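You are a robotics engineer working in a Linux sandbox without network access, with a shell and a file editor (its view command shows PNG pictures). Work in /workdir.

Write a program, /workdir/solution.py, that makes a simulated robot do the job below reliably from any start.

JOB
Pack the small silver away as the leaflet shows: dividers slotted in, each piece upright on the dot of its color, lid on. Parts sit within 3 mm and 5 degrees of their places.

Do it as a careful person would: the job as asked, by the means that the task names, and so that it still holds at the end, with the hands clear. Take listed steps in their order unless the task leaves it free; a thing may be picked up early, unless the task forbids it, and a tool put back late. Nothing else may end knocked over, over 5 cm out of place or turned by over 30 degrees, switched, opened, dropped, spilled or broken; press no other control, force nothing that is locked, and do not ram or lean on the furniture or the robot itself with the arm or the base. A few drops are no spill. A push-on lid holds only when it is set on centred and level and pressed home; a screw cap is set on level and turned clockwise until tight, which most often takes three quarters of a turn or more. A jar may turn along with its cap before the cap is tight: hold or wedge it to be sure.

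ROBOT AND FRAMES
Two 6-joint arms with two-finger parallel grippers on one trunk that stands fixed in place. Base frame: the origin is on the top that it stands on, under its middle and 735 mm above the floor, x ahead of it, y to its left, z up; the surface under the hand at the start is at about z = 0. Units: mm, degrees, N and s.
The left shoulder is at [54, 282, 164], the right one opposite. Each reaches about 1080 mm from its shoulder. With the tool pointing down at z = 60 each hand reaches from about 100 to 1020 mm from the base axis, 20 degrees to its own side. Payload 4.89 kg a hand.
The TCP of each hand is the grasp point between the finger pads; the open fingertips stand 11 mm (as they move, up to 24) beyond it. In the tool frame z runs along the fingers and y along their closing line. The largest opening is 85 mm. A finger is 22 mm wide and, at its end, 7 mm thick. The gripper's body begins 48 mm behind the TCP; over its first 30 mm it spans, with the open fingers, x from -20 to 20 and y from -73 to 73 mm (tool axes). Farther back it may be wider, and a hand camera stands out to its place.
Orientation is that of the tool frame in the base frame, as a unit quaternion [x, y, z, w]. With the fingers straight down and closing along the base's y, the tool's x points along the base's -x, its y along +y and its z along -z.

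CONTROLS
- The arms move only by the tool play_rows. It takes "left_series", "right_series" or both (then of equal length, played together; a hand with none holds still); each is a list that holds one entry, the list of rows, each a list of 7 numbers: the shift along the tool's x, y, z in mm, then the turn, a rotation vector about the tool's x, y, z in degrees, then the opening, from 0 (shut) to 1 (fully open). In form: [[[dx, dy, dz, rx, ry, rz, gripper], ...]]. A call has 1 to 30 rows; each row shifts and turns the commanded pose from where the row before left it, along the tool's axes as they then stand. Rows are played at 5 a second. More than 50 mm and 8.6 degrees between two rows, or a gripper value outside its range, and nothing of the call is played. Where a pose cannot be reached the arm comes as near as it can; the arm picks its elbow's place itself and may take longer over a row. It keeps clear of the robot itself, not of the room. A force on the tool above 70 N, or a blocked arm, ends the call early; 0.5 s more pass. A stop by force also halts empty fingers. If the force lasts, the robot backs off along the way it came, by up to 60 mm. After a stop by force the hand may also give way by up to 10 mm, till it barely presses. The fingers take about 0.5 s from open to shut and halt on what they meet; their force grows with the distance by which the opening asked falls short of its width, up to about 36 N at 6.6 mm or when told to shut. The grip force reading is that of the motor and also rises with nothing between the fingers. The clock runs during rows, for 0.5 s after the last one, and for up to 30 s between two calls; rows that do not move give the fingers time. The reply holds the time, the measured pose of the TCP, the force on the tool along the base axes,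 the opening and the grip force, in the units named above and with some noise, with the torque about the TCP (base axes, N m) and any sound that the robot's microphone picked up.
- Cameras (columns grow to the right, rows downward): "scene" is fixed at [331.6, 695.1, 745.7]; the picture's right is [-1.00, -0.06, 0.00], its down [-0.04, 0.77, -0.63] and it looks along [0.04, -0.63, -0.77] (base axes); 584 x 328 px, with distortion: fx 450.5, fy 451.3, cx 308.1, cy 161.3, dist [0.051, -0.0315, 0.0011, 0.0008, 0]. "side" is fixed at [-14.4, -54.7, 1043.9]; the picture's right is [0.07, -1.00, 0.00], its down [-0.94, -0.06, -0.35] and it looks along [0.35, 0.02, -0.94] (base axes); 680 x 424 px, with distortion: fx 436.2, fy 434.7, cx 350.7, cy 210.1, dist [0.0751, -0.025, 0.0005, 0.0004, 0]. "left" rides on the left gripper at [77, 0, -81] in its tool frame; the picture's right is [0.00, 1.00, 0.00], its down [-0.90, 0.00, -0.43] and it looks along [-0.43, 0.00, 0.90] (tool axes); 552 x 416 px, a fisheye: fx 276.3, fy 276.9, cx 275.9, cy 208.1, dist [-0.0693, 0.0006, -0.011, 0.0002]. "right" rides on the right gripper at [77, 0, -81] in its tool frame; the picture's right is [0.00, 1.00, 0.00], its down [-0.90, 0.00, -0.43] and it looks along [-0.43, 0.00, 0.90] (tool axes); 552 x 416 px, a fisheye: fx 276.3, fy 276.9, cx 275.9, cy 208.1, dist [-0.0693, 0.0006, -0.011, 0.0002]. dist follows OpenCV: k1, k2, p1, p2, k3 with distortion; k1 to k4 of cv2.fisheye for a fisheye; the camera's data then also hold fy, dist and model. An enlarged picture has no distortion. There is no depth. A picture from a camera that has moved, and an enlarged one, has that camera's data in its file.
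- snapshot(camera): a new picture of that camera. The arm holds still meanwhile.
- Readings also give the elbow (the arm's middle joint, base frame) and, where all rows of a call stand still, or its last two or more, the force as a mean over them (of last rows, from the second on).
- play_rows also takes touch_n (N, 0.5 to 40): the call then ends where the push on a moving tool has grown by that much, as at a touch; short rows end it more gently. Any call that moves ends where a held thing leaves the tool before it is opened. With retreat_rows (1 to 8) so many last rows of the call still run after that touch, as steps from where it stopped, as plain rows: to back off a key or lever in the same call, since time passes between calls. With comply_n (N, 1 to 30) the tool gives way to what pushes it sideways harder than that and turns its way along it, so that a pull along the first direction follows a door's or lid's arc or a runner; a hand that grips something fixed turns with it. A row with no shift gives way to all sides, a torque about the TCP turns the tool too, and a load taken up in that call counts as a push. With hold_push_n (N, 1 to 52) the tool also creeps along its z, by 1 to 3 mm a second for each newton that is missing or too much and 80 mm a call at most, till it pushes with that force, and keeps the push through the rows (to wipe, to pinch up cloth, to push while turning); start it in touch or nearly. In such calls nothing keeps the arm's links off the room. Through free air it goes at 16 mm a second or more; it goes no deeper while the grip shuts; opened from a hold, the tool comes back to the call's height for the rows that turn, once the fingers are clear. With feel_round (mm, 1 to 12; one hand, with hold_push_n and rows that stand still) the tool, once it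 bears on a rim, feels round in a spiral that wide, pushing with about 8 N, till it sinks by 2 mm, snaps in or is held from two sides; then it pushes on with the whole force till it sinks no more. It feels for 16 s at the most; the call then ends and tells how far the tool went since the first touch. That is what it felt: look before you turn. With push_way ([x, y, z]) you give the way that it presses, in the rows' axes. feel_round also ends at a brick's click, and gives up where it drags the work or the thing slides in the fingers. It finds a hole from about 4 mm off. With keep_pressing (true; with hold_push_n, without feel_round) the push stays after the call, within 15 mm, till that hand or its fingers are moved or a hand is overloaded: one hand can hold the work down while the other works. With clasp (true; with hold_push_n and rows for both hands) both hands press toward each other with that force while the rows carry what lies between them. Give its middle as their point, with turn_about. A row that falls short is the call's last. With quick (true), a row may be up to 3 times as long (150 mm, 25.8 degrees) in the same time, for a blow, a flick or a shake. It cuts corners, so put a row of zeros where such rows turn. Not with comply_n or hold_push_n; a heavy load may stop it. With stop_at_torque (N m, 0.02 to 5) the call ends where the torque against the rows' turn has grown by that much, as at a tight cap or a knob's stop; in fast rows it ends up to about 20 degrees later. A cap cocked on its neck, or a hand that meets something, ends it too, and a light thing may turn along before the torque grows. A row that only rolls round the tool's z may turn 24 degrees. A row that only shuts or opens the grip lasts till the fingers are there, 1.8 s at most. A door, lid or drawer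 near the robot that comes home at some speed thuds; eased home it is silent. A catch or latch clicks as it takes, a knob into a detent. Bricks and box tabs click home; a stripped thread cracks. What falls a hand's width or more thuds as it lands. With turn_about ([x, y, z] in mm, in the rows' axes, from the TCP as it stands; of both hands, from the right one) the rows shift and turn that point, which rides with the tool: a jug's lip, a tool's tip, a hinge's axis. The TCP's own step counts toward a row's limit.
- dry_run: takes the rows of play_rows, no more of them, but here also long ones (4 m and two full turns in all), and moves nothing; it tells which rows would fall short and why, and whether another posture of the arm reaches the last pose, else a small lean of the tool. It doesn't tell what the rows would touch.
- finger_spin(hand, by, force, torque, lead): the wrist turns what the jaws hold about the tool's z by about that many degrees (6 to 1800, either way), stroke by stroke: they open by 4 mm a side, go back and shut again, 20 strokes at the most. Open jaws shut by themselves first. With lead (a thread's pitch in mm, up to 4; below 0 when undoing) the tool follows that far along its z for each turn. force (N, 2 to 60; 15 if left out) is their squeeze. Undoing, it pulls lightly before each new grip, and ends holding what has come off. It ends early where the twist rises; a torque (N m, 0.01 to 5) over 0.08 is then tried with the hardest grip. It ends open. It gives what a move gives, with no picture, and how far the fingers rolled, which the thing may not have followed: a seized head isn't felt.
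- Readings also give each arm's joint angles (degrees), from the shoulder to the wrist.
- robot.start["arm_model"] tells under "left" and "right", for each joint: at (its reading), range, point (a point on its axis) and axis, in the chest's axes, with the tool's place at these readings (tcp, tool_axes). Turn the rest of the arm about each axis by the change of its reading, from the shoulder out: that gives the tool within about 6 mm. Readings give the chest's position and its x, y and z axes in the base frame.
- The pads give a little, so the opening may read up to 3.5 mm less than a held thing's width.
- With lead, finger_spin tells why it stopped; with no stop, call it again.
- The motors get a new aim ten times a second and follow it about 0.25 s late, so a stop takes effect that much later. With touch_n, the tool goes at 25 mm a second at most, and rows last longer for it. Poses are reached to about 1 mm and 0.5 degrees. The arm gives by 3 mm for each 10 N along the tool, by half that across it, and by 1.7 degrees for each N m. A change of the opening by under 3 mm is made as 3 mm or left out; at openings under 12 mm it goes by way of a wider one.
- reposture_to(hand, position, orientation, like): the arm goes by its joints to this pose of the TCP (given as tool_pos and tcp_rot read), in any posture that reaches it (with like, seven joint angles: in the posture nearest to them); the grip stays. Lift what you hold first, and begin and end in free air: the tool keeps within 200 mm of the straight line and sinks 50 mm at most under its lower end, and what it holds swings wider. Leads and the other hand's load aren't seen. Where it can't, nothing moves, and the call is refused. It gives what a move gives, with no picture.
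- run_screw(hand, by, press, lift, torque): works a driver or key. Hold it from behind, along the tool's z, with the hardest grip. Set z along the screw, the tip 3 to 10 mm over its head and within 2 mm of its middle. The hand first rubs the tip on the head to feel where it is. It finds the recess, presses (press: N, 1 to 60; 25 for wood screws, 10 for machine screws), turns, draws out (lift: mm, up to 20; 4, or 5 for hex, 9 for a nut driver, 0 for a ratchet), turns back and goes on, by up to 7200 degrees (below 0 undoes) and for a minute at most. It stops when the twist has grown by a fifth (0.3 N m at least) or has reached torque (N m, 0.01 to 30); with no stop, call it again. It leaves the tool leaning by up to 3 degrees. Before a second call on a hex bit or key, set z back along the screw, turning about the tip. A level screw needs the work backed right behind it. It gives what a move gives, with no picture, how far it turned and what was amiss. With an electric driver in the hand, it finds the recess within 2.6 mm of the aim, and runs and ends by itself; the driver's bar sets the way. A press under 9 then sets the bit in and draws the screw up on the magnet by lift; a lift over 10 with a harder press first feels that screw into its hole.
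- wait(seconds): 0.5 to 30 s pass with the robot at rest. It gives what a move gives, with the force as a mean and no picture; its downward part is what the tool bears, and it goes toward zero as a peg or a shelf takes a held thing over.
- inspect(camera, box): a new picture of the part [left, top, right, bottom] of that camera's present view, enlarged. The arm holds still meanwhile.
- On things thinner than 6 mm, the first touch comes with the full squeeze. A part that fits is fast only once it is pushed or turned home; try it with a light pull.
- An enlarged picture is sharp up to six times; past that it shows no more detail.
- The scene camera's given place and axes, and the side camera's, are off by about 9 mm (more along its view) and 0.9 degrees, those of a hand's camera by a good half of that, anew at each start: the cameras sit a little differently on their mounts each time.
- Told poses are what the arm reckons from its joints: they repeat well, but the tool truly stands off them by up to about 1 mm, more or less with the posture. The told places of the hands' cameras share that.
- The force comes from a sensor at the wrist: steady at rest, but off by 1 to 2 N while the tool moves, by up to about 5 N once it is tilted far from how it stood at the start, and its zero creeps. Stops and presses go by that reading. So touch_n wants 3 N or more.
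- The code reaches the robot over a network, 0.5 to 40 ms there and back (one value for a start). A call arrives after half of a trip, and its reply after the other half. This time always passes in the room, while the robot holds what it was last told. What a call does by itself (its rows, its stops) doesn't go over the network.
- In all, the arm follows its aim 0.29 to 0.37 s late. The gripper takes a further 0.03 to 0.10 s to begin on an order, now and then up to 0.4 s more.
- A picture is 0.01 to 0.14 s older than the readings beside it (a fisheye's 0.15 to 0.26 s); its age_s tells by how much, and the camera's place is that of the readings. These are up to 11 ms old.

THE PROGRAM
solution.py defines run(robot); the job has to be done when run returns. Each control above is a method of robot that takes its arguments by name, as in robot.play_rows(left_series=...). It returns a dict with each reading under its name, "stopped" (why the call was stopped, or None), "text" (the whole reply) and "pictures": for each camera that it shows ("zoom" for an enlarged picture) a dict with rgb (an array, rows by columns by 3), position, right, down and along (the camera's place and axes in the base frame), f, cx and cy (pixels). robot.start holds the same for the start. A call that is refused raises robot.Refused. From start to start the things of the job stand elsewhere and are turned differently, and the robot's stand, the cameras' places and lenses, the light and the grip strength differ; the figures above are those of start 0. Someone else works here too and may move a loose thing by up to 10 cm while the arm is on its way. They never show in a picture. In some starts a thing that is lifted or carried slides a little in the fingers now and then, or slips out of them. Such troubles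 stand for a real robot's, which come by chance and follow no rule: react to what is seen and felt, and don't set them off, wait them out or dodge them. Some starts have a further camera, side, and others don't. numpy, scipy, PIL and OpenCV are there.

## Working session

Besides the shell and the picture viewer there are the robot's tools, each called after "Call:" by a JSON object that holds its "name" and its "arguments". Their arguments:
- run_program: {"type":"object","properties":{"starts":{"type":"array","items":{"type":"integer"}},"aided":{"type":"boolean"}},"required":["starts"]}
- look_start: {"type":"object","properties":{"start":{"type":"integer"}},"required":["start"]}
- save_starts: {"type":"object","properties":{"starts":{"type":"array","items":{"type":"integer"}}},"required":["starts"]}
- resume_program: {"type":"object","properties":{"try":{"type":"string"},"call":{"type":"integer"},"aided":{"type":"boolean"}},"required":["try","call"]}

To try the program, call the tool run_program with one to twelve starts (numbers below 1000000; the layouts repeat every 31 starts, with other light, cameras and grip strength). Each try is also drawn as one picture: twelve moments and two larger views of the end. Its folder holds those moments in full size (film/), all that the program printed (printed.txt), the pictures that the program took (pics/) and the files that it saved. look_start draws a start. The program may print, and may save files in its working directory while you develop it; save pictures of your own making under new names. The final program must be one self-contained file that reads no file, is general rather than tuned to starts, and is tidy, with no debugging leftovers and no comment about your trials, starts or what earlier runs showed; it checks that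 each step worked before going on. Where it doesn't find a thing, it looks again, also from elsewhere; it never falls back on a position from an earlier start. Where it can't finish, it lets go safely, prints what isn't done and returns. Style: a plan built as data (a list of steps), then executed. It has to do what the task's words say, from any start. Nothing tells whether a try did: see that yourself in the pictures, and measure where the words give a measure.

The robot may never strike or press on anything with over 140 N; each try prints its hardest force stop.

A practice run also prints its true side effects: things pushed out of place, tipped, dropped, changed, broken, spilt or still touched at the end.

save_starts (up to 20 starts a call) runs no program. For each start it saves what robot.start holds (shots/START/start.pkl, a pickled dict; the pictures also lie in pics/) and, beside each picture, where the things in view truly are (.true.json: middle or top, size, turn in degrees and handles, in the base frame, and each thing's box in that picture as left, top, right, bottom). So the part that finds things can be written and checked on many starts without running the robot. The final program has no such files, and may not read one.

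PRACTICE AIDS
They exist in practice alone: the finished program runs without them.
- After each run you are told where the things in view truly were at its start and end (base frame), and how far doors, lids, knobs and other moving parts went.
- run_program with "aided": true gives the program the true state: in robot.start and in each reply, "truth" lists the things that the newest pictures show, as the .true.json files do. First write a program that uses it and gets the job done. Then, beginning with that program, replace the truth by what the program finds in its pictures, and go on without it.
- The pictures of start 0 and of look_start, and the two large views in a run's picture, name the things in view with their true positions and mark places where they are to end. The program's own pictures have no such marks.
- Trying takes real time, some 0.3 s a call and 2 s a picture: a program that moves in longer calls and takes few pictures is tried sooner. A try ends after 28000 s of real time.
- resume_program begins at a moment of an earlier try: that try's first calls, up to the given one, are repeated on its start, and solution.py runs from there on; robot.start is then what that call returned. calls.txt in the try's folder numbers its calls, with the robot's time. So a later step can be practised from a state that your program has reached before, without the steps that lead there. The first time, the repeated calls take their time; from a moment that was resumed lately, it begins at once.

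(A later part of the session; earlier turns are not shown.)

```bash
cd /workdir && cat src/50_box.py src/55_models.py
```

```text
# ---------------------------------------------------------------- the box
# Its frame lies in the middle of its floor, with y along its length.

MAT_Z, FLOOR_Z, RIM_HEIGHT, BOX_INSIDE, DOT_RADIUS = 8.0, 20.0, 25.4, (116.0, 290.0), 20.0
FLOOR_COLOUR = np.array([200, 190, 165])
DOTS = np.array([(60.0 * i, 58.0 * j, 0.0) for j in range(-2, 3) for i in (-0.5, 0.5)])
DOT_EDGES = Edges.join([circle_edges(dot, DOT_RADIUS, -BRIGHT) for dot in DOTS])
TABLE = Chart((-110, -640), (640, 560), 2.0)


def rectangle_edges(half_x, half_y, z, tint=(0, 0, 0), spacing=4.0):
    return Edges.join(
        [line_edges((s * half_x, 5 - half_y, z), (s * half_x, half_y - 5, z), (s, 0, 0), tint, spacing) for s in (-1, 1)]
        + [line_edges((5 - half_x, s * half_y, z), (half_x - 5, s * half_y, z), (0, s, 0), tint, spacing) for s in (-1, 1)])


RIM_EDGES = rectangle_edges(BOX_INSIDE[0] / 2, BOX_INSIDE[1] / 2, RIM_HEIGHT, -BRIGHT)
BOX_EDGES = Edges.join([DOT_EDGES, RIM_EDGES])


def stencil(chart, yaw, reach):
    """The x and y of a square patch of the chart in the frame of a thing turned by yaw."""
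    ticks = np.arange(-int(reach / chart.step), int(reach / chart.step) + 1) * chart.step
    return np.moveaxis(np.dstack(np.meshgrid(ticks, ticks)) @ rot_z(yaw)[:2, :2], 2, 0)


def correlate(image, kernel):
    return cv2.filter2D(image.astype(np.float32), -1, kernel.astype(np.float32), borderType=cv2.BORDER_CONSTANT)


def floor_pattern(x, y):
    """Which of these places belong to the empty box's floor, and which are pale."""
    return (np.abs(x) < 52) & (np.abs(y) < 139), np.min([np.hypot(x - dot[0], y - dot[1]) for dot in DOTS], 0) > DOT_RADIUS


def rim_pattern(x, y):
    """Which of these places lie on or just outside the box's rim, and which are pale."""
    out = np.maximum(np.abs(x) - BOX_INSIDE[0] / 2, np.abs(y) - BOX_INSIDE[1] / 2)
    return (out > -1) & (out < 11), out < 5


def spot_box(view, pattern, height, yaws):
    """The box's rough pose by a pattern at this height above its floor, or None."""
    colours, shown = TABLE.lay_out(view, FLOOR_Z + height)
    pale = np.log(colours.min(2) + 10)
    pale = np.clip(pale - cv2.GaussianBlur(pale, (0, 0), 20 / TABLE.step), -0.25, 0.25) * shown
    best = (0.55, None)
    for yaw in yaws:
        inside, light = pattern(*stencil(TABLE, yaw, 175))
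        kernel = (light - light[inside].mean()) * inside
        score = correlate(pale, kernel) / np.sqrt((correlate(pale ** 2, inside) + 10) * (kernel ** 2).sum())
        row, column = np.unravel_index(score.argmax(), score.shape)
        if score[row, column] > best[0]:
            best = (score[row, column], pose_of(TABLE.place(column, row, FLOOR_Z), rot_z(yaw)))
    return best[1]


def calibrate(views, box):
    """Finds how the camera truly sits on its hand, and the box's pose, from views of the dots."""
    sightings = []
    for view in views:
        seen, share = fit_pose([view], box, lambda *_: DOT_EDGES, (12, 12, 12, 1, 1, 2), (9, 9, 9, 5, 3, 1.5))
        if share > 0.5:
            sightings.append(seek_edges(view, seen, DOT_EDGES, 1.2))
    if len(sightings) < 4:
        raise Trouble("too few views show the dots")

    def box_at(values):
        return nudged(box, [*values[6:9], 0, 0, values[9]])

    def misses(values):
        for sighting in sightings:
            sighting.view.correct(values[:6].copy())
        height = box_at(values)[2, 3] - FLOOR_Z
        return np.concatenate([0.1 * s.misses(box_at(values)) for s in sightings] + [values[:3] / 100, [0.3 * height]])

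    fit = least_squares(misses, np.r_[views[0].correction, np.zeros(4)], loss="soft_l1", f_scale=0.1)
    if 10 * np.median(np.abs(fit.fun)) > 0.45:
        raise Trouble("the views of the dots do not agree")
    return fit.x[:6], box_at(fit.x)


def read_dots(view, box):
    """The floor's colour, and for each dot the kind of piece that belongs on it."""
    def colour(places):
        return np.median(view.colours(apply(box, places)), 0)

    floor = colour([(0, y, 0) for y in range(-120, 121, 8)])
    kinds = []
    for dot in DOTS:
        red, green, blue = colour(dot + circle_edges((0, 0, 0), 8, BRIGHT).points) / floor
        kinds.append("pepper pot" if red > 1.6 * green else "salt cellar" if blue > 1.6 * green else "cup")
    return floor, kinds


# ---------------------------------------------------------------- the things
# A thing's frame lies at its middle, with z up when it stands as it should.

GOLD, RED, MAROON, BLUE, GREEN = np.array([(0.2, 0.4, -1), (0.7, -1, 0), (0.6, -2, 1.4), (-0.5, -0.5, 1), (-1, 0.9, 0)])
PLAIN = np.zeros(3)


def tinge(rgb, tint):
    return (rgb @ tint / (rgb.mean(-1) + 15)).astype(np.float32)


def paint(rgb, tint):
    """From 0 to 1, how surely these colours have the tint."""
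    return np.clip((tinge(rgb, tint) - 0.08) / 0.2, 0, 1)


def thinned(edges, eye):
    """Leaves out the points that this eye sees close beside earlier ones."""
    rays = unit(eye - edges.points)
    crowded = cdist(rays, rays) * np.linalg.norm(eye - edges.points, axis=1) < 1.9
    keep = np.zeros(len(rays), bool)
    for k, near in enumerate(crowded):
        keep[k] = not (near & keep).any()
    return edges.only(keep)


@dataclass
class Grasp:
    """The tool's pose and the point between the pads in the thing's frame, and the thing's width there."""
    tool: np.ndarray
    contact: np.ndarray
    width: float
    risk: float

    @staticmethod
    def at(contact, depth, width, turn=LEVEL, risk=0.0):
        """A grasp that is turned like this from straight down, with the fingertips `depth` beyond the contact."""
        axes = turn @ DOWN
        return Grasp(pose_of(contact + (depth - fingertip(width)) * axes[:, 2], axes), contact, width, risk)


class Turned:
    """A round piece: a profile of (radius, height), a painted band, and rings where its look changes.

    A ring is (radius, height, outward and upward part of the way in which the tint falls, tint)."""
    TIP_HEIGHT = 35
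    symmetries = np.array([pose_of(axes=rot_z(yaw)) for yaw in range(0, 360, 15)])

    def __init__(self, profile, tint, band, rings, grip_height):
        profile = np.array(profile, float)
        self.tint, self.radius, self.height = tint, *profile.max(0)
        self.profile, self.band = profile - (0, self.height / 2), np.subtract(band, self.height / 2)
        self.rings = Edges.join([self.ring(*ring) for ring in rings])
        self.rests = (0, min(range(80, 100), key=lambda tilt: self.lowest(rot_y(tilt))), 180)
        stretches = [np.linspace(a, b, 2 + int(np.linalg.norm(b - a) / 2.5))
                     for a, b in zip(self.profile, self.profile[1:])]
        section = np.concatenate([np.c_[s, np.tile(unit(s[-1] - s[0])[::-1] * (1, -1), (len(s), 1))] for s in stretches])
        radius, z, outward, upward = (column[:, None, None] for column in section.T)
        around = np.array([heading(angle) for angle in range(0, 361, 8)])
        self.skin = np.concatenate([radius * around + z * UP, outward * around + upward * UP], 2)
        self.balls = np.concatenate([beads(*[(self.radius - 4) * way + s * (self.height / 2 - 4) * UP for s in (-1, 1)], 5, 3)
                                     for way in around[::5]])
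        self.grasps = []
        for slant in sorted(range(-150, 151, 15), key=abs):
            z = grip_height - self.height / 2 - (9 if abs(slant) > 125 else 0)
            depth = grip_height - self.TIP_HEIGHT if abs(slant) < 20 else 8 if abs(slant) < 125 else 6
            self.grasps.append(Grasp.at(z * UP, depth, 2 * self.radius_at(z), rot_y(slant), 1.0 * (abs(slant) > 125)))
        self.grasps += [Grasp.at(0 * UP, 8, self.height, rot_x(side), 1.5) for side in (-90, 90)]

    def ring(self, radius, z, outward, upward, tint):
        edges = circle_edges((0, 0, z - self.height / 2), radius, tint, 45)
        return Edges.of(edges.points, edges.along, unit(outward * edges.out + upward * UP), tint)

    def radius_at(self, z):
        return np.interp(z, self.profile[1:-1, 1], self.profile[1:-1, 0], left=0, right=0)

    def solids(self, pose):
        return [Drum(nudged(pose, (0, 0, -self.height / 2, 0, 0, 0)), self.radius, self.height)]

    def edges(self, eye):
        """The edges that show from this eye, which is given in the thing's frame."""
        facing = ((eye - self.skin[..., :3]) * self.skin[..., 3:]).sum(2)
        found = []
        for skin, level in ((self.skin, facing), (self.skin.swapaxes(0, 1), facing.T)):
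            crossed = level[1:] * level[:-1] < 0
            share = (level[:-1][crossed] / (level[:-1] - level[1:])[crossed])[:, None]
            found.append(skin[:-1][crossed] * (1 - share) + skin[1:][crossed] * share)
        points, normals = np.split(np.concatenate(found), 2, 1)
        painted = (points[:, 2:] >= self.band[0]) & (points[:, 2:] <= self.band[1])
        outline = Edges.of(points, unit(np.cross(normals, eye - points)), unit(normals), painted * self.tint)
        edges = Edges.join([self.rings, outline])
        sight = edges.points[:, None] + np.arange(1.0, 62, 1.5)[:, None] * unit(eye - edges.points)[:, None]
        clear = np.hypot(sight[..., 0], sight[..., 1]) > self.radius_at(sight[..., 2]) - 0.25
        return thinned(edges.only(clear.all(1)), eye)

    def lowest(self, axes):
        """How far the thing reaches below its middle when it is turned like this."""
        return np.max(self.profile[:, 0] * np.hypot(axes[2, 0], axes[2, 1]) - self.profile[:, 1] * axes[2, 2])


class Slab:
    """A flat-sided thing with its length along x."""
    symmetries = np.array([np.eye(4), pose_of(axes=rot_z(180))])

    def __init__(self, size, tint, crease, grasps, notches=()):
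        self.size, self.height, self.tint, self.grasps = np.array(size, float), size[2], tint, grasps
        self.radius, self.crease = np.linalg.norm(self.size) / 2, crease
        self.sides, balls, axes = [], [], np.eye(3)
        for (i, j), a, b in itertools.product(((2, 1), (2, 0), (0, 1)), (1, -1), (1, -1)):
            first, second, along = a * axes[i], b * axes[j], axes[3 - i - j]
            middle, length = (first + second) * self.size / 2, self.size @ along
            half = along * max(length / 2 - 2, 0.5)
            edges = line_edges(middle - half, middle + half, first + second, tint, max(2.5, length / 40))
            plain = [all(abs(x - notch) > 6 for notch in notches) for x in edges.points[:, 0]]
            self.sides.append((first, second, edges.only(np.array(plain))))
            balls.append(beads(middle - half, middle + half, 2, 10))
        self.balls = np.concatenate(balls)

    def solids(self, pose):
        return [Block(pose, self.size)]

    def edges(self, eye):
        creases, outline = [], []
        for first, second, edges in self.sides:
            sight = eye - edges.points.mean(0)
            shown = [sight @ face > 0.17 * abs(sight @ (first + second - face)) for face in (first, second)]
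            if shown[0] != shown[1]:
                outline.append(edges)
            elif shown[0] and first[2] > 0 and sight @ first > 0.8 * abs(sight @ second):
                creases.append(Edges.of(edges.points, edges.along, second - first, self.crease))
        return thinned(Edges.join(creases + outline), eye)

    def lowest(self, axes):
        return np.abs(axes[2]) @ self.size / 2


class Lid(Slab):
    KNOB_RADIUS, KNOB_HEIGHT = 12.0, 24.0
    symmetries = np.eye(4)[None]

    def __init__(self, size):
        self.knob = (size[2] / 2 + self.KNOB_HEIGHT) * UP
        grasps = [Grasp.at(self.knob - 5 * UP, 13, 2 * self.KNOB_RADIUS, rot_z(yaw)) for yaw in (90, -90)]
        super().__init__(size, MAROON, PLAIN, grasps)

    def solids(self, pose):
        return super().solids(pose) + [Drum(pose @ pose_of(self.height / 2 * UP), self.KNOB_RADIUS, self.KNOB_HEIGHT)]


class Divider(Slab):
    """A thin strip with notches half-way into its upper (side 1) or lower edge (side -1).

    The other places along it: where it is gripped, where its holder's blocks are, and the mark, which is the first
    end or notch that the hand's camera sees through the slit between the fingers."""
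    STANDING_TILT, SLIT_REACH = 22, 7.3

    def __init__(self, length, notches, side, grip_place, block_place, mark):
        super().__init__((length, 3, 30), BRIGHT, BRIGHT, [self.face_grasp(grip_place)], notches)
        self.notches = np.array([(x + dx, 0, side * z) for x in notches for dx in (-0.6, 0.6) for z in (6, 9, 12)])
        self.block_place, self.mark = block_place, mark
        self.pinch_places = np.linspace(12 - length / 2, length / 2 - 12, 1 + 2 * (length // 18))
        self.press_places = (25 - length / 2, length / 2 - 25)

    @staticmethod
    def face_grasp(place, yaw=0, depth=9):
        return Grasp.at(np.array([place, 0, 5]), depth, 3, rot_z(yaw))

    def edge_grasps(self, pose):
        """Grasps from straight above across a lying divider, with the fingertips just over its lower edge."""
        lean = abs(pose[2, 2])
        depth, width = lean * self.height / 2 - 1.5, self.size[1:] @ (lean, np.sqrt(1 - lean ** 2))
        return [Grasp.at(np.array([x, 0, 0]), depth, width, pose[:3, :3].T @ rot_z(yaw_of(pose) + yaw), abs(x) / 60)
                for x in self.pinch_places for yaw in (0, 180)]

    def blocks(self, pose):
        """The holder of a divider that stands in this pose."""
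        return [Block(pose @ pose_of((side * self.block_place, 0, -9)), (16, 16, 12)) for side in (-1, 1)]

    def right_way_up(self, views, pose):
        """The pose of a lying divider, or the same turned about, whichever has the notches where the views show them."""
        def gaps(pose):
            return sum(np.abs(view.colours(apply(pose, self.notches)) - view.colours(apply(pose, self.notches + (9, 0, 0)))).sum()
                       for view in views)

        return max(pose, pose @ pose_of(axes=rot_y(180)), key=gaps)

    def has_slid(self, view, pose):
        """Whether a held divider's mark is seen to be out of its place along the top edge."""
        if abs(apply(inverse(pose), view.eye)[1]) > self.SLIT_REACH:
            return False
        step = 0.25
        x, y = np.meshgrid(np.arange(-22, 10, step), np.arange(-2.75, 2.8, step))
        strip = np.log(sample(view.rgb, view.pixels(apply(pose, np.dstack([self.mark + x, y, 0 * x + self.height / 2])))) + 15)
        flanks = np.linalg.norm(np.gradient(strip[:, :40].mean(1), axis=0), axis=1)
        width = int(self.size[1] / step)
        middle = width // 2 + (flanks[:-width] * flanks[width:]).argmax()
        slope = ndimage.gaussian_filter1d(strip[middle - 2:middle + 3].mean(0), 1 / step, axis=0, order=1, mode="nearest")
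        change = np.linalg.norm(slope, axis=1) / step
        change *= change == ndimage.maximum_filter1d(change, 9)
        return change[x[0] < -3.5].max() > 0.055 or change[np.abs(x[0]) <= 3.5].max() < 0.02


MODELS = {
    "long divider": Divider(288, (-87, -29, 29, 87), 1, 0, 115, 83),
    "short divider": Divider(114, (0,), -1, -18, 40, 57),
    "cup": Turned([(0, 0), (18, 0), (18, 2.2), (8, 6), (3.6, 10), (5.2, 15.5), (3.4, 20.5), (5, 22.5), (11, 26),
                   (14.8, 30), (17, 35), (18.3, 42), (19, 50), (19, 56), (0, 56)], GOLD, (99, 99),
                  [(18, 56, 1, 0, GOLD), (19, 56, 1, 1, PLAIN), (18, 2.2, 1, 1, PLAIN)], 50),
    "pepper pot": Turned([(0, 0), (19, 0), (19, 3), (16.3, 6), (15, 41.5), (16, 42), (16, 45.5), (13.6, 51), (9, 54.4),
                          (4, 55.8), (0, 56)], RED, (6.5, 41),
                         [(16.3, 6, 0.3, -1, RED), (16, 42, -0.3, 1, RED), (19, 3, 1, 1, PLAIN)], 43),
    "salt cellar": Turned([(0, 0), (18, 0), (18, 2.5), (9, 8), (11, 12), (19, 17), (20, 19), (20, 26), (19.5, 26.2),
                           (19.5, 47), (0, 47)], BLUE, (26.1, 47.5),
                          [(17, 47, 1, 0, PLAIN), (20, 26, 0.3, -1, BLUE), (18, 2.5, 1, 1, PLAIN)], 40),
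    "lid": Lid((306, 132, 64)),
}
PIECES, DIVIDERS = ("cup", "pepper pot", "salt cellar"), ("long divider", "short divider")
SEATS = {"long divider": [pose_of((0, 0, 15), rot_z(-90))], "lid": [pose_of((0, 0, 31), rot_z(-90))],
         "short divider": [pose_of((0, y, 15)) for y in (-87, -29, 29, 87)]}


def clear_sight(eye, points, solids):
    """Which points no solid hides from the eye; only the first stretch of each sight line is tested."""
    sight = points[:, None] + np.arange(3.0, 150, 2.5)[:, None] * unit(eye - points)[:, None]
    return gap_to(solids, sight, 0) > 0


def fit_model(model, views, pose, slack, reaches, solids=(), axes=None, tinted=True):
    near = [solid for solid in solids if solid.distance(pose[:3, 3]) < model.radius + 70]

    def edges_for(view, now):
        edges = model.edges(apply(inverse(now), view.eye))
        edges.tint = edges.tint * tinted
        return edges.only(clear_sight(view.eye, apply(now, edges.points), near))

    return fit_pose(views, pose, edges_for, slack, reaches, axes)


def fit_slab(model, views, pose, solids):
    """Fits a divider or the lid near this pose; if that is poor, also as if it leant or rested on something."""
    along, lying = pose[:3, 0], pose[2, 2] < 0.7
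    turns = [(20 if lying else 11) * along, 450 / model.radius * np.cross(UP, along)]
    best = (pose, 0)
    for rise, turn in itertools.product((0, 6, 12), [0 * UP, *turns, *np.negative(turns)]):
        guess = pose_of(pose[:3, 3] + rise * UP, spin(turn) @ pose[:3, :3])
        fit = fit_model(model, views, guess, (5, 4, 4, 8, 3, 1) if lying else (5, 5, 2, 1, 1, 3), (6, 3, 1.5, 1), solids)
        if fit[1] > best[1] + 0.05:
            best = fit
        if best[1] > (0.85 if lying else 0.68):
            break
    standing = pose_of((*best[0][:2, 3], MAT_Z + model.height / 2), rot_z(yaw_of(best[0])))
    if (np.array(apart(standing, best[0])) < (3, 2)).all():
        return fit_model(model, views, standing, (3, 3, 0, 0, 0, 1), (1.5, 1), solids)[0], best[1]
    return best


def painted_right(model, views, pose, solids):
    """False if the views show a piece's painted band and it has not its colour."""
    points, normals = np.split(model.skin.reshape(-1, 6), 2, 1)
    band = (points[:, 2] > model.band[0] + 1) & (points[:, 2] < model.band[1] - 1)
    points, normals, found = apply(pose, points[band]), normals[band] @ pose[:3, :3].T, []
    for view in views if band.any() else ():
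        shown = ((unit(view.eye - points) * normals).sum(1) > 0.25) & view.sees(points) & clear_sight(view.eye, points, solids)
        found += list(paint(view.colours(points), model.tint)[shown])
    return len(found) < 20 or np.mean(found) > 0.08


def brought_to_rest(model, views, pose, levels, solids):
    """A piece's pose, made exact if it stands or lies on one of these levels."""
    pose = levelled(pose)
    for tilt, level in itertools.product(model.rests, levels):
        axes = rot_z(yaw_of(pose @ pose_of(axes=rot_z(90))) - 90) @ rot_y(tilt)
        resting = pose_of((*pose[:2, 3], level + model.lowest(axes)), axes)
        if (np.array(apart(resting, pose)) < 4).all():
            slack = (4, 4, 0, 0, 0, 4 * (0 < tilt < 180))
            return fit_model(model, views, resting, slack, (1.5, 1, 0.8), solids, LEVEL)[0]
    return pose


def fit_held(model, view, pose, pads):
    """Fits a thing that may have turned about the pads' closing line or sunk; `pads` is the tool's frame at the contact."""
    def misgiving(fit):
        distance, angle = apart(fit[0], pose)
        return distance / 200 + angle / 150 - fit[1]

    near, steady = fit_model(model, [view], pose, (1, 1, 0, 0, 0, 0), (1.2, 0.8), axes=tipping(unit(view.eye - pose[:3, 3])))
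    steady *= apart(near, pose)[0] < 1.3
    if steady > 0.85:
        return pose, steady
    guesses = [shifted(pads @ pose_of(axes=rot_y(turn)) @ inverse(pads) @ pose, -sink * UP)
               for turn in (0, -7, 7, -15, 15, -24, 24) for sink in (0, 3, 6, 10)]
    slid, share = min([fit_model(model, [view], guess, (2, 0.3, 2, 0.5, 3, 0.5), (2, 1.2, 0.8), axes=pads[:3, :3])
                       for guess in guesses], key=misgiving)
    return (slid, share) if share > steady + 0.2 else (pose, steady)
```

```bash
cd /workdir && cat src/57_find.py src/80_job.py
```

```text
# ---------------------------------------------------------------- finding things on the table

class Patch:
    """The surroundings of a place as one view shows them, with their edges brought out."""
    STEP, REACH = 0.7, 130

    def __init__(self, view, centre, tint):
        self.eye, self.range, self.ray = view.eye, np.linalg.norm(centre - view.eye), unit(centre - view.eye)
        self.axes = tipping(self.ray)[:, :2]
        ticks = np.arange(-self.REACH, self.REACH + 1) * self.STEP
        pixels = view.pixels(centre + np.dstack(np.meshgrid(ticks, ticks)) @ self.axes.T)
        rgb = sample(cv2.GaussianBlur(view.rgb, (0, 0), max(0.4, 0.35 * view.scale(centre))), pixels)
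        self.shown = cv2.erode((sample(view.open_view, pixels) > 0.99).astype(np.float32), np.ones((5, 5)))
        xx, xy, yy = edge_moments(rgb)
        self.grain = self.blurred(np.dstack([xx - yy, 2 * xy]) / (xx + yy + 0.003)[..., None])
        self.slope = self.blurred(-4 * np.dstack(gradient(paint(rgb, tint))))

    def blurred(self, image):
        return cv2.GaussianBlur(image * self.shown[..., None], (0, 0), 0.9 / self.STEP).reshape(-1, 2)

    def cells(self, points):
        offsets = points - self.eye
        return (offsets @ self.axes) * self.range / (offsets @ self.ray)[..., None] / self.STEP

    def support(self, pose, edges, shifts):
        """How well the picture bears out these edges of a thing, for each shift of its pose."""
        points = apply(pose, edges.points)
        cells = self.cells(points)
        normals = unit(self.cells(points + edges.along @ pose[:3, :3].T) - cells)[:, ::-1] * (1, -1)
        normals *= np.sign(((self.cells(points + edges.out @ pose[:3, :3].T) - cells) * normals).sum(1))[:, None]
        moves = self.cells(pose[:3, 3] + shifts) - self.cells(pose[:3, 3])
        row = (1, 2 * self.REACH + 1)
        where = ((np.round(cells) + self.REACH) @ row).astype(int) + (np.round(moves) @ row).astype(int)[:, None]
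        doubled = np.c_[normals[:, 0] ** 2 - normals[:, 1] ** 2, 2 * normals.prod(1)]
        tinted = edges.tint.any(1)
        return (np.tensordot(self.grain.take(where, 0, mode="clip"), doubled, 2)
                + np.tensordot(self.slope.take(where[:, tinted], 0, mode="clip"), normals[tinted], 2)
                - 0.12 * self.shown.take(where, mode="clip") @ (1 + 3 * tinted)) / 100


def gradient(image):
    return [cv2.Sobel(image, cv2.CV_32F, *order, scale=1 / 8) for order in ((1, 0), (0, 1))]


def edge_moments(rgb):
    dx, dy = gradient(np.log(rgb + 15))
    return (dx * dx).sum(2), (dx * dy).sum(2), (dy * dy).sum(2)


@functools.lru_cache(maxsize=None)
def usual_edges(model, slant, distance):
    return model.edges(distance * rot_y(slant) @ UP)


def attitudes(*tilts):
    return [rot_z(yaw) @ rot_y(tilt) for tilt, step in tilts for yaw in range(0, 360, step)]


RESTING = attitudes((0, 360), (17, 45), (90, 10))
TUMBLED = RESTING + attitudes((32, 20), (48, 15), (62, 15), (76, 15), (105, 15), (125, 20), (150, 30), (180, 360))


def search_pose(model, views, near, levels, turns=RESTING, reach=24):
    """Tries a piece in these attitudes round a place, on supports of these heights; gives (score, pose)."""
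    patches = [Patch(view, np.array([*near[:2], np.mean(levels) + 25]), model.tint) for view in views]
    ticks = np.arange(-reach, reach + 1, 2.0)
    shifts = np.array([(x, y, 0) for x in ticks for y in ticks if np.hypot(x, y) <= reach])
    best = (-np.inf, None)
    for axes, level in itertools.product(turns, levels):
        pose = pose_of((*near[:2], level + model.lowest(axes)), axes)
        scores = 0
        for patch in patches:
            eye = apply(inverse(pose), patch.eye)
            edges = usual_edges(model, 4 * round(angle_between(eye, UP) / 4), 40 * round(patch.range / 40))
            facing = nudged(pose, (0, 0, 0, 0, 0, np.degrees(np.arctan2(eye[1], eye[0]))))
            scores = scores + patch.support(facing, edges, shifts) / len(patches)
        if scores.max() > best[0]:
            best = (scores.max(), shifted(pose, shifts[scores.argmax()]))
    return best


def blend(views, z, feature):
    """A feature of the pictures laid out on the table at this height, and where it is known; steep views count most."""
    total, weights, places = 0, 0, TABLE.places(z)
    for view in views:
        pixels = view.pixels(places)
        weight = (sample(view.open_view, pixels) > 0.99) * unit(view.eye - places)[..., 2] ** 8
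        total, weights = total + weight * sample(feature(view), pixels), weights + weight
    return (total / (weights + 1e-6)).astype(np.float32), weights > 0.03


def busyness(view):
    """High where edges of several directions meet."""
    xx, xy, yy = edge_moments(cv2.GaussianBlur(view.rgb, (0, 0), 1.0))
    weight = cv2.erode(view.open_view, np.ones((5, 5))) / (xx + yy + 0.006)
    xx, xy, yy = (cv2.GaussianBlur(v * weight, (0, 0), 7) for v in (xx, xy, yy))
    return xx + yy - np.hypot(xx - yy, 2 * xy)


def peaks(score, least, spacing):
    """Rows and columns of the local maxima, the highest first."""
    tops = np.argwhere((score > least) & (score == ndimage.maximum_filter(score, int(2 * spacing / TABLE.step))))
    return tops[np.argsort(-score[tuple(tops.T)])]


def best_views(views, place, count):
    """The steepest views that show a place."""
    showing = [view for view in views if view.sees(ball_points(place, 25)).mean() > 0.75]
    return sorted(showing, key=lambda view: unit(place - view.eye)[2])[:count]


def hunches(kind, views):
    """Places where a piece of this kind may be, by its paint or, for a lying cup, by its many edges."""
    z = {"cup": 58, "pepper pot": 26, "salt cellar": 42}[kind]
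    painted, known = blend(views, z, lambda view: paint(view.rgb, MODELS[kind].tint))
    tops = list(peaks(cv2.GaussianBlur(painted * known, (0, 0), 8 / TABLE.step), 0.05, 22))
    if kind == "cup":
        tops += list(peaks(np.multiply(*blend(views, 24, busyness)), 0.17, 22))
    return [TABLE.place(column, row, 30) for row, column in tops]


def either_side(image, offset, axis):
    return np.maximum(np.roll(image, offset, axis), np.roll(image, -offset, axis))


def spot_oblongs(level, known, z, size, yaws, contrast):
    """The rectangles of this size that stand out from a chart on all sides, as (score, pose), the clearest first."""
    level = np.where(known, level, level[known].mean()).astype(np.float32)
    length, width = (2 * int(side / TABLE.step / 2) + 1 for side in size)
    side = int(np.hypot(*level.shape))
    best, turn = np.full(level.shape, -np.inf), np.zeros(level.shape)
    for yaw in yaws:
        warp = cv2.getRotationMatrix2D((level.shape[1] / 2, level.shape[0] / 2), float(yaw), 1)
        warp[:, 2] += (side - np.array(level.shape[::-1])) / 2
        turned = cv2.warpAffine(level, warp, (side, side), borderMode=cv2.BORDER_REPLICATE)

        flanks = either_side(cv2.blur(turned, (5, 3)), width // 2 + 3, 0)
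        ridge = np.clip((cv2.blur(turned, (5, width)) - flanks) / contrast, 0, 1)
        weakest = cv2.erode(cv2.blur(ridge, (7, 1)), np.ones((1, length - 8)))
        score = (cv2.blur(ridge, (length, 1)) + weakest - either_side(ridge, length // 2 + 4, 1)) / 2
        score = cv2.warpAffine(score, warp, level.shape[::-1], flags=cv2.WARP_INVERSE_MAP | cv2.INTER_LINEAR) * known
        best, turn = np.maximum(best, score), np.where(score > best, yaw, turn)
    return [(best[row, column], pose_of(TABLE.place(column, row, z), rot_z(turn[row, column])))
            for row, column in peaks(best, 0.25, 20)]


def lightness(view):
    return np.log(view.rgb[..., :2].mean(2) + 15)


def spot_mat(views):
    """The green mat as a block."""
    green = np.multiply(*blend(views, MAT_Z, lambda view: tinge(view.rgb, GREEN))) > 0.17
    green = ndimage.binary_opening(green, iterations=3)
    labels, count = ndimage.label(green)
    wide = np.isin(labels, [k + 1 for k in range(count) if (labels == k + 1).sum() * TABLE.step ** 2 > 4000])
    if not wide.any():
        raise Trouble("the mat is not in sight")
    middle, size, yaw = cv2.minAreaRect(TABLE.places(0)[wide][:, :2].astype(np.float32))
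    return Block(pose_of((*middle, 0), rot_z(yaw)), (size[0] + 6, size[1] + 6, 2 * MAT_Z))


def spot_leaflet(views, box):
    """The leaflet that leans on its stand behind the box, as solids."""
    def whiteness(view):
        return np.clip((view.rgb.min(2) / (view.rgb.max(2) + 5) - 0.6) / 0.1, 0, 1)

    beyond = TABLE.places(0) - box[:3, 3]
    white = np.multiply(*blend(views, 15, whiteness)) * (beyond[..., 0] > 100) * (np.abs(beyond[..., 1]) < 400)
    depth, width = int(30 / TABLE.step), int(420 / TABLE.step)
    sheet = cv2.blur(white, (depth, width))
    score = sheet - np.roll(sheet, depth, 1) - 0.3 * either_side(cv2.blur(white, (depth, 9)), width // 2 + 5, 0)
    row, column = np.unravel_index(score.argmax(), score.shape)
    if score[row, column] < 0.15:
        raise Trouble("the leaflet is not in sight")
    foot = pose_of(TABLE.place(column, row, 0) - (17, 0, 0))
    return [Block(foot @ pose_of(axes=rot_y(26)) @ pose_of((25, 0, 140)), (50, 430, 330)),
            Block(foot @ pose_of((140, 0, 75)), (150, 430, 150))]


# ---------------------------------------------------------------- the job

ALLOWED_SHIFT, ALLOWED_TURN = 2.0, 3.5
ATTEMPTS = 10


def places_for(*kinds):
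    return [(kind, number) for kind in kinds for number in range(COUNTS[kind])]


class Packer(Handler):
    """Carries out the steps of the plan."""

    def __init__(self, robot):
        super().__init__(robot)
        self.upset = False

    def home_of(self, kind, number):
        """A place in the box's frame."""
        if kind in PIECES:
            dots = [dot for dot, taker in zip(DOTS, self.dot_kinds) if taker == kind]
            return pose_of(dots[number] + MODELS[kind].height / 2 * UP)
        return SEATS[kind][number]

    def off_place(self, thing, goal):
        """A thing's shift from its goal, and the turn as far as that matters."""
        turns = [apart(goal @ symmetry, thing.pose)[1] for symmetry in Slab.symmetries]
        return (inverse(goal) @ thing.pose)[:3, 3], thing.tilt if thing.kind in PIECES else min(turns)

    def looks_in_place(self, thing, goal):
        shift, turn = self.off_place(thing, goal)
        return np.linalg.norm(shift) < ALLOWED_SHIFT and turn < ALLOWED_TURN

    def feels_in_place(self, thing, goal):
        """Whether a divider is in its slots and, once pressed, stands on the box's floor at both ends."""
        shift, turn = self.off_place(thing, goal)
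        if np.linalg.norm(shift[:2]) > 4 or turn > 15:
            return False
        thing.pose = goal
        heights = self.feel_ends(thing)
        if min(heights) < -5:
            self.lose(thing)
        if max(heights) > 2.5:
            slope = np.diff(heights)[0] / np.diff(thing.model.press_places)[0]
            thing.pose = nudged(goal, (0, 0, np.mean(heights), 0, -np.degrees(np.arctan(slope)), 0))
        return max(heights) <= 2.5

    def is_in_place(self, thing, goal):
        """Checks where a thing is: a divider in the box by touch, anything else by sight."""
        if thing.kind in DIVIDERS and self.feels_in_place(thing, goal):
            return True
        if not self.examine(thing):
            self.lose(thing)
        return thing.kind not in DIVIDERS and self.looks_in_place(thing, goal)

    def choose(self, kind, home):
        """The thing to put in this place: the one that is there already, else the nearest, one that lies last."""
        free = [thing for thing in self.things if thing.kind == kind and (thing.home is None or np.allclose(thing.home, home))]
        return min(free, key=lambda thing: apart(thing.pose, self.box @ home)[0] + 300 * (thing.tilt > 8) * (thing.centre[2] < 40))

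    def catch_up(self):
        """After a mishap, looks for the box and for whatever has gone missing."""
        if self.upset:
            self.find_box()
            self.upset = False
        self.find_missing()

    def pack(self, kind, number):
        """Gets a thing of this kind into its place and sees that it is there."""
        self.catch_up()
        home = self.home_of(kind, number)
        thing, goal = self.choose(kind, home), self.box @ home
        for _ in range(7):
            if self.is_in_place(thing, goal):
                thing.home, self.slides = home, 0
                return
            if thing.is_fallen_divider:
                self.stand_up(thing)
                continue
            move = self.next_move(thing, goal)
            if (move is None or move.cost > 22) and self.make_room(thing, goal):
                continue
            if move is None:
                raise Trouble(f"no way to take the {kind}")
            self.pick(thing, move.grasp, move.fetch)
            self.put(move.goals)
        raise Trouble(f"the {kind} does not stay in its place")

    def check_pieces(self):
        """Looks at the pieces in the box once more and puts right those that are not on their dots."""
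        self.find_box()
        wrong = []
        for side in (-1, 1):
            corners = apply(self.box, rectangle_edges(62, 78, 25).points + (0, 72 * side, 0))
            views = self.look(corners, 250, (14, 26), 3)
            for kind, number in places_for(*PIECES):
                home = self.home_of(kind, number)
                thing = self.choose(kind, home)
                if side * (home[1, 3] + 1) > 0 and not (self.measure(thing, views) and self.looks_in_place(thing, self.box @ home)):
                    wrong.append((kind, number))
        for kind, number in wrong:
            self.pack(kind, number)

    def close_box(self):
        self.catch_up()
        if self.beside_box(self.choose("lid", SEATS["lid"][0]).centre) > 50:
            self.check_pieces()
        self.pack("lid", 0)

    def clear_hands(self):
        for hand in self.hands():
            self.arms[hand].set_jaw(FULL_OPENING)
            if np.abs(self.arms[hand].joints - PARKED).max() > 3:
                self.swing(self.arms[hand], READY)

    def carry_out(self, step):
        """Tries a step till it works; gives False if it does not."""
        for _ in range(ATTEMPTS):
            try:
                if self.hand:
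                    self.recover()
                step.action(self, *step.details)
                return True
            except (Trouble, self.robot.Refused) as trouble:
                print(f"{step.name}: {trouble}")
                self.upset = True
        return False


@dataclass
class Step:
    name: str
    action: callable
    details: tuple = ()


def make_plan():
    """The steps in the leaflet's order."""
    return [Step("find the box and the things", Packer.get_to_know),
            *[Step(f"pack {kind} {number + 1} of {COUNTS[kind]}", Packer.pack, (kind, number))
              for kind, number in places_for(*DIVIDERS, *PIECES)],
            Step("check the pieces and put the lid on", Packer.close_box),
            Step("take the hands away", Packer.clear_hands)]


def run(robot):
    packer, plan = Packer(robot), make_plan()
    for k, step in enumerate(plan):
        if not packer.carry_out(step):
            packer.carry_out(plan[-1])
            print("Not done: " + "; ".join(left.name for left in plan[k:-1] or plan[k:]))
            return
    print("The box is packed and its lid is on.")
```

```bash
cd /workdir && cat src/60_cell.py
```

```text
# ---------------------------------------------------------------- the work place

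COUNTS = {"lid": 1, "long divider": 1, "short divider": 4, "salt cellar": 2, "pepper pot": 2, "cup": 6}
CLUTTER_TOP = 84.0
TABLE_TOP = Block(pose_of((300, 0, -50)), (1400, 1800, 100))
CLUTTER = Block(pose_of((300, 0, 0)), (1400, 1800, 2 * CLUTTER_TOP))
OUT_OF_BOUNDS = [Block(pose_of((1175, 0, 0)), (1000, 4000, 4000)), Block(pose_of((1040, 1480, 0)), (1000, 2000, 4000))]
OUT_OF_BOUNDS += [Block(pose_of((0, 1500 * side, 0)), (4000, 1000, 4000)) for side in (-1, 1)]
UNSEEN_BACK = [Block(pose_of((660, 0, 140)), (340, 900, 280))]
BOX_PARTS = [Block(pose_of((0, 0, -6)), (132, 306, 12))]
BOX_PARTS += [Block(pose_of((60 * s, 0, RIM_HEIGHT / 2)), (4, 298, RIM_HEIGHT)) for s in (-1, 1)]
BOX_PARTS += [Block(pose_of((0, 147 * s, RIM_HEIGHT / 2)), (124, 4, RIM_HEIGHT)) for s in (-1, 1)]
TOOL_TURNS = np.array([rot_z(yaw) @ rot_y(tilt) @ DOWN for yaw in range(0, 360, 30) for tilt in (0, 22, -18)])
SURVEY_SPOTS = {"left": [(320, 400), (320, 230), (130, 200), (480, 130), (110, -90), (110, -280), (260, -400)],
                "right": [(150, 40), (330, 0), (480, -100), (300, -200), (500, -380), (330, -480), (130, 330)]}
CALIBRATION_VIEWS = [(0, 0, 0, 230), (0, 0, 20, 300), (0, 70, 0, 300), (0, 150, 0, 230), (130, 0, 15, 260),
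                     (0, 0, -20, 200), (-130, 0, 15, 260), (0, -70, 0, 300), (0, -150, 0, 230)]


@dataclass(eq=False)
class Thing:
    kind: str
    pose: np.ndarray
    home: np.ndarray = None
    """Its place in the box's frame, once it is packed."""

    @property
    def model(self):
        return MODELS[self.kind]

    @property
    def centre(self):
        return self.pose[:3, 3]

    @property
    def tilt(self):
        return angle_between(self.pose[:3, 2], UP)

    @property
    def is_fallen_divider(self):
        return self.kind in DIVIDERS and self.tilt > Divider.STANDING_TILT

    def solids(self):
        return self.model.solids(self.pose)

    def corners(self, margin):
        """Points round the thing for a picture to take in."""
        points = self.model.balls[:, :3]
        low, high = points.min(0) - margin, points.max(0) + margin
        return apply(self.pose, list(itertools.product(*np.linspace(low, high, 3).T)))


class Cell:
    """The two arms and what is known of the table. One arm works while the other is parked."""

    def __init__(self, robot):
        self.robot, self.arms = robot, {hand: Arm(robot, hand) for hand in HANDS}
        for hand in HANDS:
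            self.arms[hand].other = self.arms[other_than(hand)]
        self.hand, self.boxes, self.dot_kinds, self.things = None, {}, None, []
        self.leaflet, self.mat, self.holders, self.last_seen = UNSEEN_BACK, None, [], None
        self.random = np.random.default_rng(1)

    @property
    def arm(self):
        return self.arms[self.hand]

    @property
    def box(self):
        """The box's pose as the working arm finds it."""
        return self.boxes[self.hand] if self.hand in self.boxes else next(iter(self.boxes.values()))

    def hands(self):
        return sorted(HANDS, key=lambda hand: hand != self.hand)

    def solids(self, without=None):
        parts = [Block(self.box @ part.pose, part.size) for part in BOX_PARTS] if self.boxes else []
        parts += [block for holder in self.holders for block in holder.model.blocks(holder.pose)]
        parts += [solid for thing in self.things if thing is not without for solid in thing.solids()]
        return TRUNK + OUT_OF_BOUNDS + self.leaflet + parts

    def high_solids(self, without=None):
        """What is in the way of moves above the table's clutter."""
        tall = [thing for thing in self.things if thing is not without
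                and thing.centre[2] + thing.model.lowest(thing.pose[:3, :3]) > CLUTTER_TOP - 2 or thing.kind == "lid"]
        return [CLUTTER] + TRUNK + OUT_OF_BOUNDS + self.leaflet + [s for thing in tall if thing is not without for s in thing.solids()]

    # ------------------------------------------------------------ getting about

    def swing(self, arm, joints, load=NO_LOAD, without=None, stride=42):
        """Takes an arm through free air to these joint angles."""
        arm.settle()
        balls = np.r_[hand_balls(arm.jaw * FULL_OPENING), hand_balls(arm.opening)]
        for seed in range(5):
            way = find_way(arm.hand, arm.joints, joints, arm.other.joints, balls, load, self.high_solids(without), seed)
            if way is None:
                continue
            steps = joint_steps(arm.hand, way, stride, 7.5)
            poses = list(tool_poses(arm.hand, steps)[1:])
            tight = own_gap(arm.hand, steps, arm.other.joints).min() < 25
            if not tight or arm.can_follow(poses):
                arm.play(poses)
                return
        raise NoWay(f"no way for the {arm.hand} arm")

    def use(self, hand):
        """Parks the other arm, so that this one has the whole table."""
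        other = self.arms[other_than(hand)]
        if np.abs(other.joints - PARKED).max() > 3:
            self.swing(other, PARKED)
            other.settle()
        self.hand = hand
        return self.arm

    def travel(self, pose, **options):
        joints = solve_joints(self.hand, pose, POSTURE)[0]
        if np.isnan(joints).any():
            raise NoWay(f"the {self.hand} arm does not reach that far")
        self.swing(self.arm, joints, **options)
        self.arm.settle()
        if apart(self.arm.pose, pose)[0] > 8:
            raise Trouble(f"the {self.hand} arm did not get to its pose")

    def reachable(self, hand, poses):
        """Joint angles for these poses, and which of them the open hand may take up in free air."""
        joints = solve_joints(hand, poses, POSTURE)
        fine = ~np.isnan(joints).any(1) & (np.abs(joints[:, 4] - 90) < 65)
        fine[fine] = own_gap(hand, joints[fine], PARKED) > 4
        fine[fine] = room_gap(hand, joints[fine], HAND_HULL, self.high_solids()) > 14
        return joints, fine

    # ------------------------------------------------------------ looking

    def viewpoints(self, hand, points, distance, slants, without):
        """Tool poses that show these points: poses, joint angles, directions to the camera, and how much is hidden."""
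        arm, centre = self.arms[hand], points.mean(0)
        start = self.random.uniform(0, 30)
        ways = np.array([rot_z(start + yaw) @ rot_y(slant) @ UP for slant in slants for yaw in range(0, 360, 30 if slant else 360)])
        ways, turns = np.repeat(ways, len(TOOL_TURNS), 0), np.tile(TOOL_TURNS, (len(ways), 1, 1))
        eyes = centre + distance * ways
        poses = np.tile(np.eye(4), (len(ways), 1, 1))
        poses[:, :3, :3], poses[:, :3, 3] = turns, eyes - turns @ arm.mount[:3, 3]
        local = np.einsum("nki,nij->nkj", np.r_[[centre], points] - eyes[:, None], turns @ arm.mount[:3, :3])
        hidden = 1 - sample(arm.outlook, arm.lens.pixels(local)).mean(1)
        joints, fine = self.reachable(hand, poses)
        fine &= (unit(local[:, 0])[:, 2] > 0.85) & (hidden < 0.5)
        poses, joints, ways, eyes, hidden = (column[fine] for column in (poses, joints, ways, eyes, hidden))
        sight = centre + np.linspace(0.1, 0.85, 16)[:, None] * (eyes - centre)[:, None]
        own = [Rod(a[:, None], b[:, None], radius) for a, b, radius in arm_rods(hand, joints)[:6]]
        hidden += np.clip(1 - gap_to(own + TRUNK + self.leaflet, sight, 0) / 40, 0, 2)
        hidden += np.clip(1 - gap_to(self.solids(without), sight, 0) / 18, 0, 1) / 2
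        return poses, joints, ways, hidden + np.clip(1 - own_gap(hand, joints, PARKED) / 30, 0, 1) / 4

    def look(self, points, distance, slants, count, without=None, hands=None, zoom=True, earlier=()):
        """Pictures of these points from directions that lie well apart, also from those of the earlier ones."""
        options = {}
        for hand in hands or self.hands():
            options[hand] = self.viewpoints(hand, points, distance, slants, without)
            ways = options[hand][2][options[hand][3] < 0.4]
            if len(ways) and (count == 1 or (ways @ ways.T).min() < 0.8):
                break
        else:
            hand = max(options, key=lambda hand: (options[hand][3] < 1).sum())
        poses, joints, ways, hidden = options[hand]
        arm, views, left = self.use(hand) if len(poses) else None, [], np.ones(len(poses), bool)
        for _ in range(count + 4):
            if len(views) == count or not left.any():
                break
            cost = 5 * hidden + np.abs(joints - arm.joints).max(1) / 150
            for view in [*earlier, *views]:
                cost += 4 * np.maximum(ways @ unit(view.eye - points.mean(0)) - 0.55, 0)
            choice = np.flatnonzero(left)[cost[left].argmin()]
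            left &= np.abs(joints - joints[choice]).max(1) > 12
            arm.set_jaw(FULL_OPENING)
            with contextlib.suppress(NoWay):
                self.travel(poses[choice])
                views.append(arm.close_up(points) if zoom else arm.snapshot())
        return views

    def overlook(self, spot, distance=370, hands=None):
        """A wide picture from above a spot of the table, in a list; an empty list if no arm gets there."""
        ring = circle_edges((*spot, 20), 150, PLAIN, 12).points
        return self.look(ring, distance, (0, 14), 1, hands=hands, zoom=False)

    def survey(self, hand, jitter=0):
        return [view for spot in SURVEY_SPOTS[hand]
                for view in self.overlook(spot + self.random.uniform(-jitter, jitter, 2), hands=[hand])]

    def learn_camera(self, hand):
        """Finds the box, and from its dots how the hand's camera sits and sees colours."""
        arm, box = self.use(hand), self.box if self.boxes else None
        for spot in itertools.product((280, 180, 380), (0, 150, -150)):
            for view in self.overlook(spot, hands=[hand]) if box is None else ():
                box = spot_box(view, floor_pattern, 0, range(-88, 92, 4))
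        if box is None:
            raise Trouble("the box is not in sight")
        corners, views = apply(box, rectangle_edges(70, 150, 0).points), []
        for along, yaw, tilt, distance in CALIBRATION_VIEWS:
            axes = rot_z(yaw + self.random.uniform(-4, 4)) @ rot_y(tilt) @ DOWN
            eye = apply(box, (0, along, 0)) - distance * axes @ rot_y(-10) @ UP
            pose = pose_of(eye - axes @ NOMINAL_MOUNT[:3, 3], axes)
            if self.reachable(hand, pose[None])[1][0]:
                self.travel(pose)
                views.append(arm.close_up(corners))
        arm.correction, self.boxes[hand] = calibrate(views, box)
        floor, self.dot_kinds = read_dots(views[0], self.box)
        arm.balance = arm.balance * FLOOR_COLOUR / FLOOR_COLOUR.mean() * floor.mean() / floor
        if any(self.dot_kinds.count(kind) != COUNTS[kind] for kind in PIECES):
            raise Trouble("the dots' colours are not clear")

    def fit_box(self, views, guess, slack, reaches):
        """Fits the box, with what is packed in it, near this pose."""
        points = apply(self.box, BOX_EDGES.points)
        solids = [solid for solid in self.solids() if solid.distance(self.box[:3, 3]) < 200]

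        def edges_for(view, now):
            return BOX_EDGES.only(clear_sight(apply(self.box @ inverse(now), view.eye), points, solids))

        return fit_pose(views, guess, edges_for, (slack, slack, 0, 0, 0, slack / 5), reaches)

    def find_box(self):
        """Looks whether the box has been moved; what is packed goes along with it."""
        guess = self.box
        for _ in range(3):
            views = self.look(apply(guess, RIM_EDGES.points), 290, (0, 14), 3)
            pose, share = self.fit_box(views, guess, 6, (7, 4, 1.8, 1.2))
            if share > 0.55:
                break
            for view in self.overlook(self.box[:2, 3] + self.random.uniform(-40, 40, 2)):
                spot = spot_box(view, rim_pattern, RIM_HEIGHT, yaw_of(self.box) + np.arange(-50, 51, 2))
                guess = guess if spot is None else shifted(spot, (self.box[2, 3] - FLOOR_Z) * UP)
        if share > 0.55 and (np.array(apart(pose, self.box)) > (1.0, 0.4)).any():
            shift = pose @ inverse(self.box)
            self.boxes = {hand: shift @ box for hand, box in self.boxes.items()}
            for thing in self.things:
                thing.pose = thing.pose if thing.home is None else shift @ thing.pose

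    # ------------------------------------------------------------ keeping track of the things

    def beside_box(self, places):
        """How far these places lie outside the box's walls, at whatever height."""
        return Block(self.box, (*BOX_INSIDE, 999)).distance(places)

    def within_mat(self, places):
        """How far these places lie inside the mat's edge, at whatever height."""
        return -Block(self.mat.pose, (*self.mat.size[:2], 999)).distance(places)

    def levels_at(self, place):
        """Heights of what a thing near this place may rest on."""
        ground = np.array([*place[:2], MAT_Z])
        if self.beside_box(place) < 0:
            return FLOOR_Z, FLOOR_Z + MODELS["long divider"].height
        if any(thing.kind == "lid" and thing.solids()[0].distance(ground + 30 * UP) < 0 for thing in self.things):
            return MAT_Z + MODELS["lid"].height,
        inside = self.within_mat(ground)
        return (0, MAT_Z) if abs(inside) < 45 else (MAT_Z,) if inside > 0 else (0,)

    def taken(self, place, without=None):
        return gap_to(self.solids(without), np.array([[place]]), 0)[0] < 6

    def has_room(self, thing):
        """Whether a thing may be in its supposed place for all that is known of the others."""
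        if thing.kind not in DIVIDERS:
            return thing.kind == "lid" or not self.taken(thing.centre)
        points = apply(thing.pose, np.linspace(-0.45, 0.45, 27)[:, None] * (thing.model.size[0], 0, 0))
        return (gap_to(self.solids(), points[:, None], 0) < 2.5).mean() < 0.45

    def candidates(self, kind, views):
        """Things of this kind that the views may show, the likeliest first, each with whether it is beyond doubt."""
        model, found = MODELS[kind], []
        if kind in PIECES:
            for near in hunches(kind, views):
                showing = best_views(views, near, 3)
                if showing and not self.taken(near) and not any(
                        score > 0.3 and np.linalg.norm((pose[:3, 3] - near)[:2]) < 24 for score, pose in found):
                    found.append(search_pose(model, showing, near, self.levels_at(near)))
            found.sort(key=lambda entry: -entry[0])
            return [(Thing(kind, pose), score > 0.33) for score, pose in found if score > 0.07]
        top, feature = MAT_Z + model.height, (lambda view: tinge(view.rgb, RED)) if kind == "lid" else lightness
        yaws = np.arange(-180, 0, 400 / model.size[0])
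        found = spot_oblongs(*blend(views, top, feature), top - model.height / 2, model.size[:2], yaws, 0.3)
        if kind == "lid" or not self.holders:
            return [(Thing(kind, pose), score > 0.6) for score, pose in found[:12]]
        found += [(0.55, self.box @ seat) for seat in SEATS[kind]]
        for level in (MAT_Z, FLOOR_Z + model.height, MAT_Z + MODELS["lid"].height):
            for score, pose in spot_oblongs(*blend(views, level + 3, lightness), 0, model.size[::2], yaws, 0.3):
                found += [(score, pose @ pose_of((0, 0, ground + model.size[1] / 2), rot_x(90)))
                          for ground in self.levels_at(pose[:3, 3]) if abs(ground - level) < 10]
        return [(Thing(kind, pose), False) for _, pose in sorted(found, key=lambda entry: -entry[0])]

    def measure(self, thing, views, enough=0.38):
        """Refits a thing near its supposed pose; gives False if the views do not show enough of its edges there."""
        model, solids = thing.model, self.solids(thing)
        if not views:
            return False
        if thing.kind in DIVIDERS and not thing.is_fallen_divider and self.beside_box(thing.centre) < 0:
            share = fit_model(model, views, thing.pose, (0, 0.3, 1, 0, 0.5, 0), (1.4, 1, 0.8), solids, tinted=False)[1]
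            return share > enough - 0.05
        if thing.kind not in PIECES:
            pose, share = fit_slab(model, views, thing.pose, solids)
            if share < max(enough, 0.48):
                return False
            thing.pose = pose
            if thing.is_fallen_divider:
                thing.pose = model.right_way_up(views, pose)
            return True
        levels = self.levels_at(thing.centre)
        for turns in (RESTING, TUMBLED):
            score, pose = search_pose(model, views, thing.centre, levels, turns)
            pose, share = fit_model(model, views, pose, (4, 4, 4, 8, 8, 0), (2.5, 1.5, 1, 0.8), solids)
            found = score > 0.12 and share > max(enough, 0.5 * (turns is RESTING)) and not self.taken(pose[:3, 3], thing)
            if found and (pose[2, 2] > 0.9 or painted_right(model, views, pose, solids)):
                thing.pose = brought_to_rest(model, views, pose, levels, solids)
                return True
        return False

    def examine(self, thing):
        """Looks closely at a thing from two sides, and from two more if in doubt; gives False if it is not there."""
        distance, views = max(215, 1.6 * thing.model.radius), []
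        for enough in (0.54, 0.38):
            views += self.look(thing.corners(16), distance, (22, 34), 2, thing, earlier=views)
            if self.measure(thing, views, enough):
                return True
        return False

    def missing(self):
        return [kind for kind, count in COUNTS.items() if sum(thing.kind == kind for thing in self.things) < count]

    def take_stock(self, views):
        """Adds the things that are not accounted for, as far as these views show them: first those beyond doubt."""
        doubtful = []
        for kind in self.missing() if views else ():
            for thing, sure in self.candidates(kind, views):
                if not sure:
                    doubtful.append(thing)
                elif kind in self.missing() and self.has_room(thing):
                    self.things.append(thing)
        misses = []
        for thing in doubtful:
            if thing.kind in self.missing() and misses.count(thing.kind) < 4 and self.has_room(thing):
                if self.examine(thing) and self.has_room(thing):
                    self.things.append(thing)
                else:
                    misses.append(thing.kind)

    def find_missing(self):
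        """Looks round where a thing was last seen, then over the whole table, till every thing is accounted for."""
        if self.last_seen is not None and self.missing():
            ring = circle_edges((*self.last_seen[:2], 20), 120, PLAIN, 12).points
            self.take_stock(self.look(ring, 300, (0, 14, 24), 3, zoom=False))
        if self.missing():
            self.take_stock([view for hand in self.hands() for view in self.survey(hand, 20)])
        if self.missing():
            self.things = [thing for thing in self.things if thing.home is not None or self.examine(thing)]
            self.take_stock([view for hand in self.hands() for view in self.survey(hand, 70)])
        if self.missing():
            raise Trouble("not found: " + ", ".join(self.missing()))

    def lose(self, thing):
        """Forgets where a thing was, so that it will be looked for."""
        self.things.remove(thing)
        self.last_seen = thing.centre
        raise Trouble(f"a {thing.kind} is not where it was")

    def get_to_know(self):
        views = []
        for hand in HANDS:
            if hand not in self.boxes:
                self.learn_camera(hand)
            views += self.survey(hand, 10)
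        self.mat = spot_mat(views)
        self.leaflet = spot_leaflet(views, self.box)
        self.take_stock(views)
        self.find_missing()
        dividers = [thing for thing in self.things if thing.kind in DIVIDERS]
        for thing in dividers:
            if not self.examine(thing):
                self.lose(thing)
        self.holders = [Thing(thing.kind, thing.pose) for thing in dividers]
```

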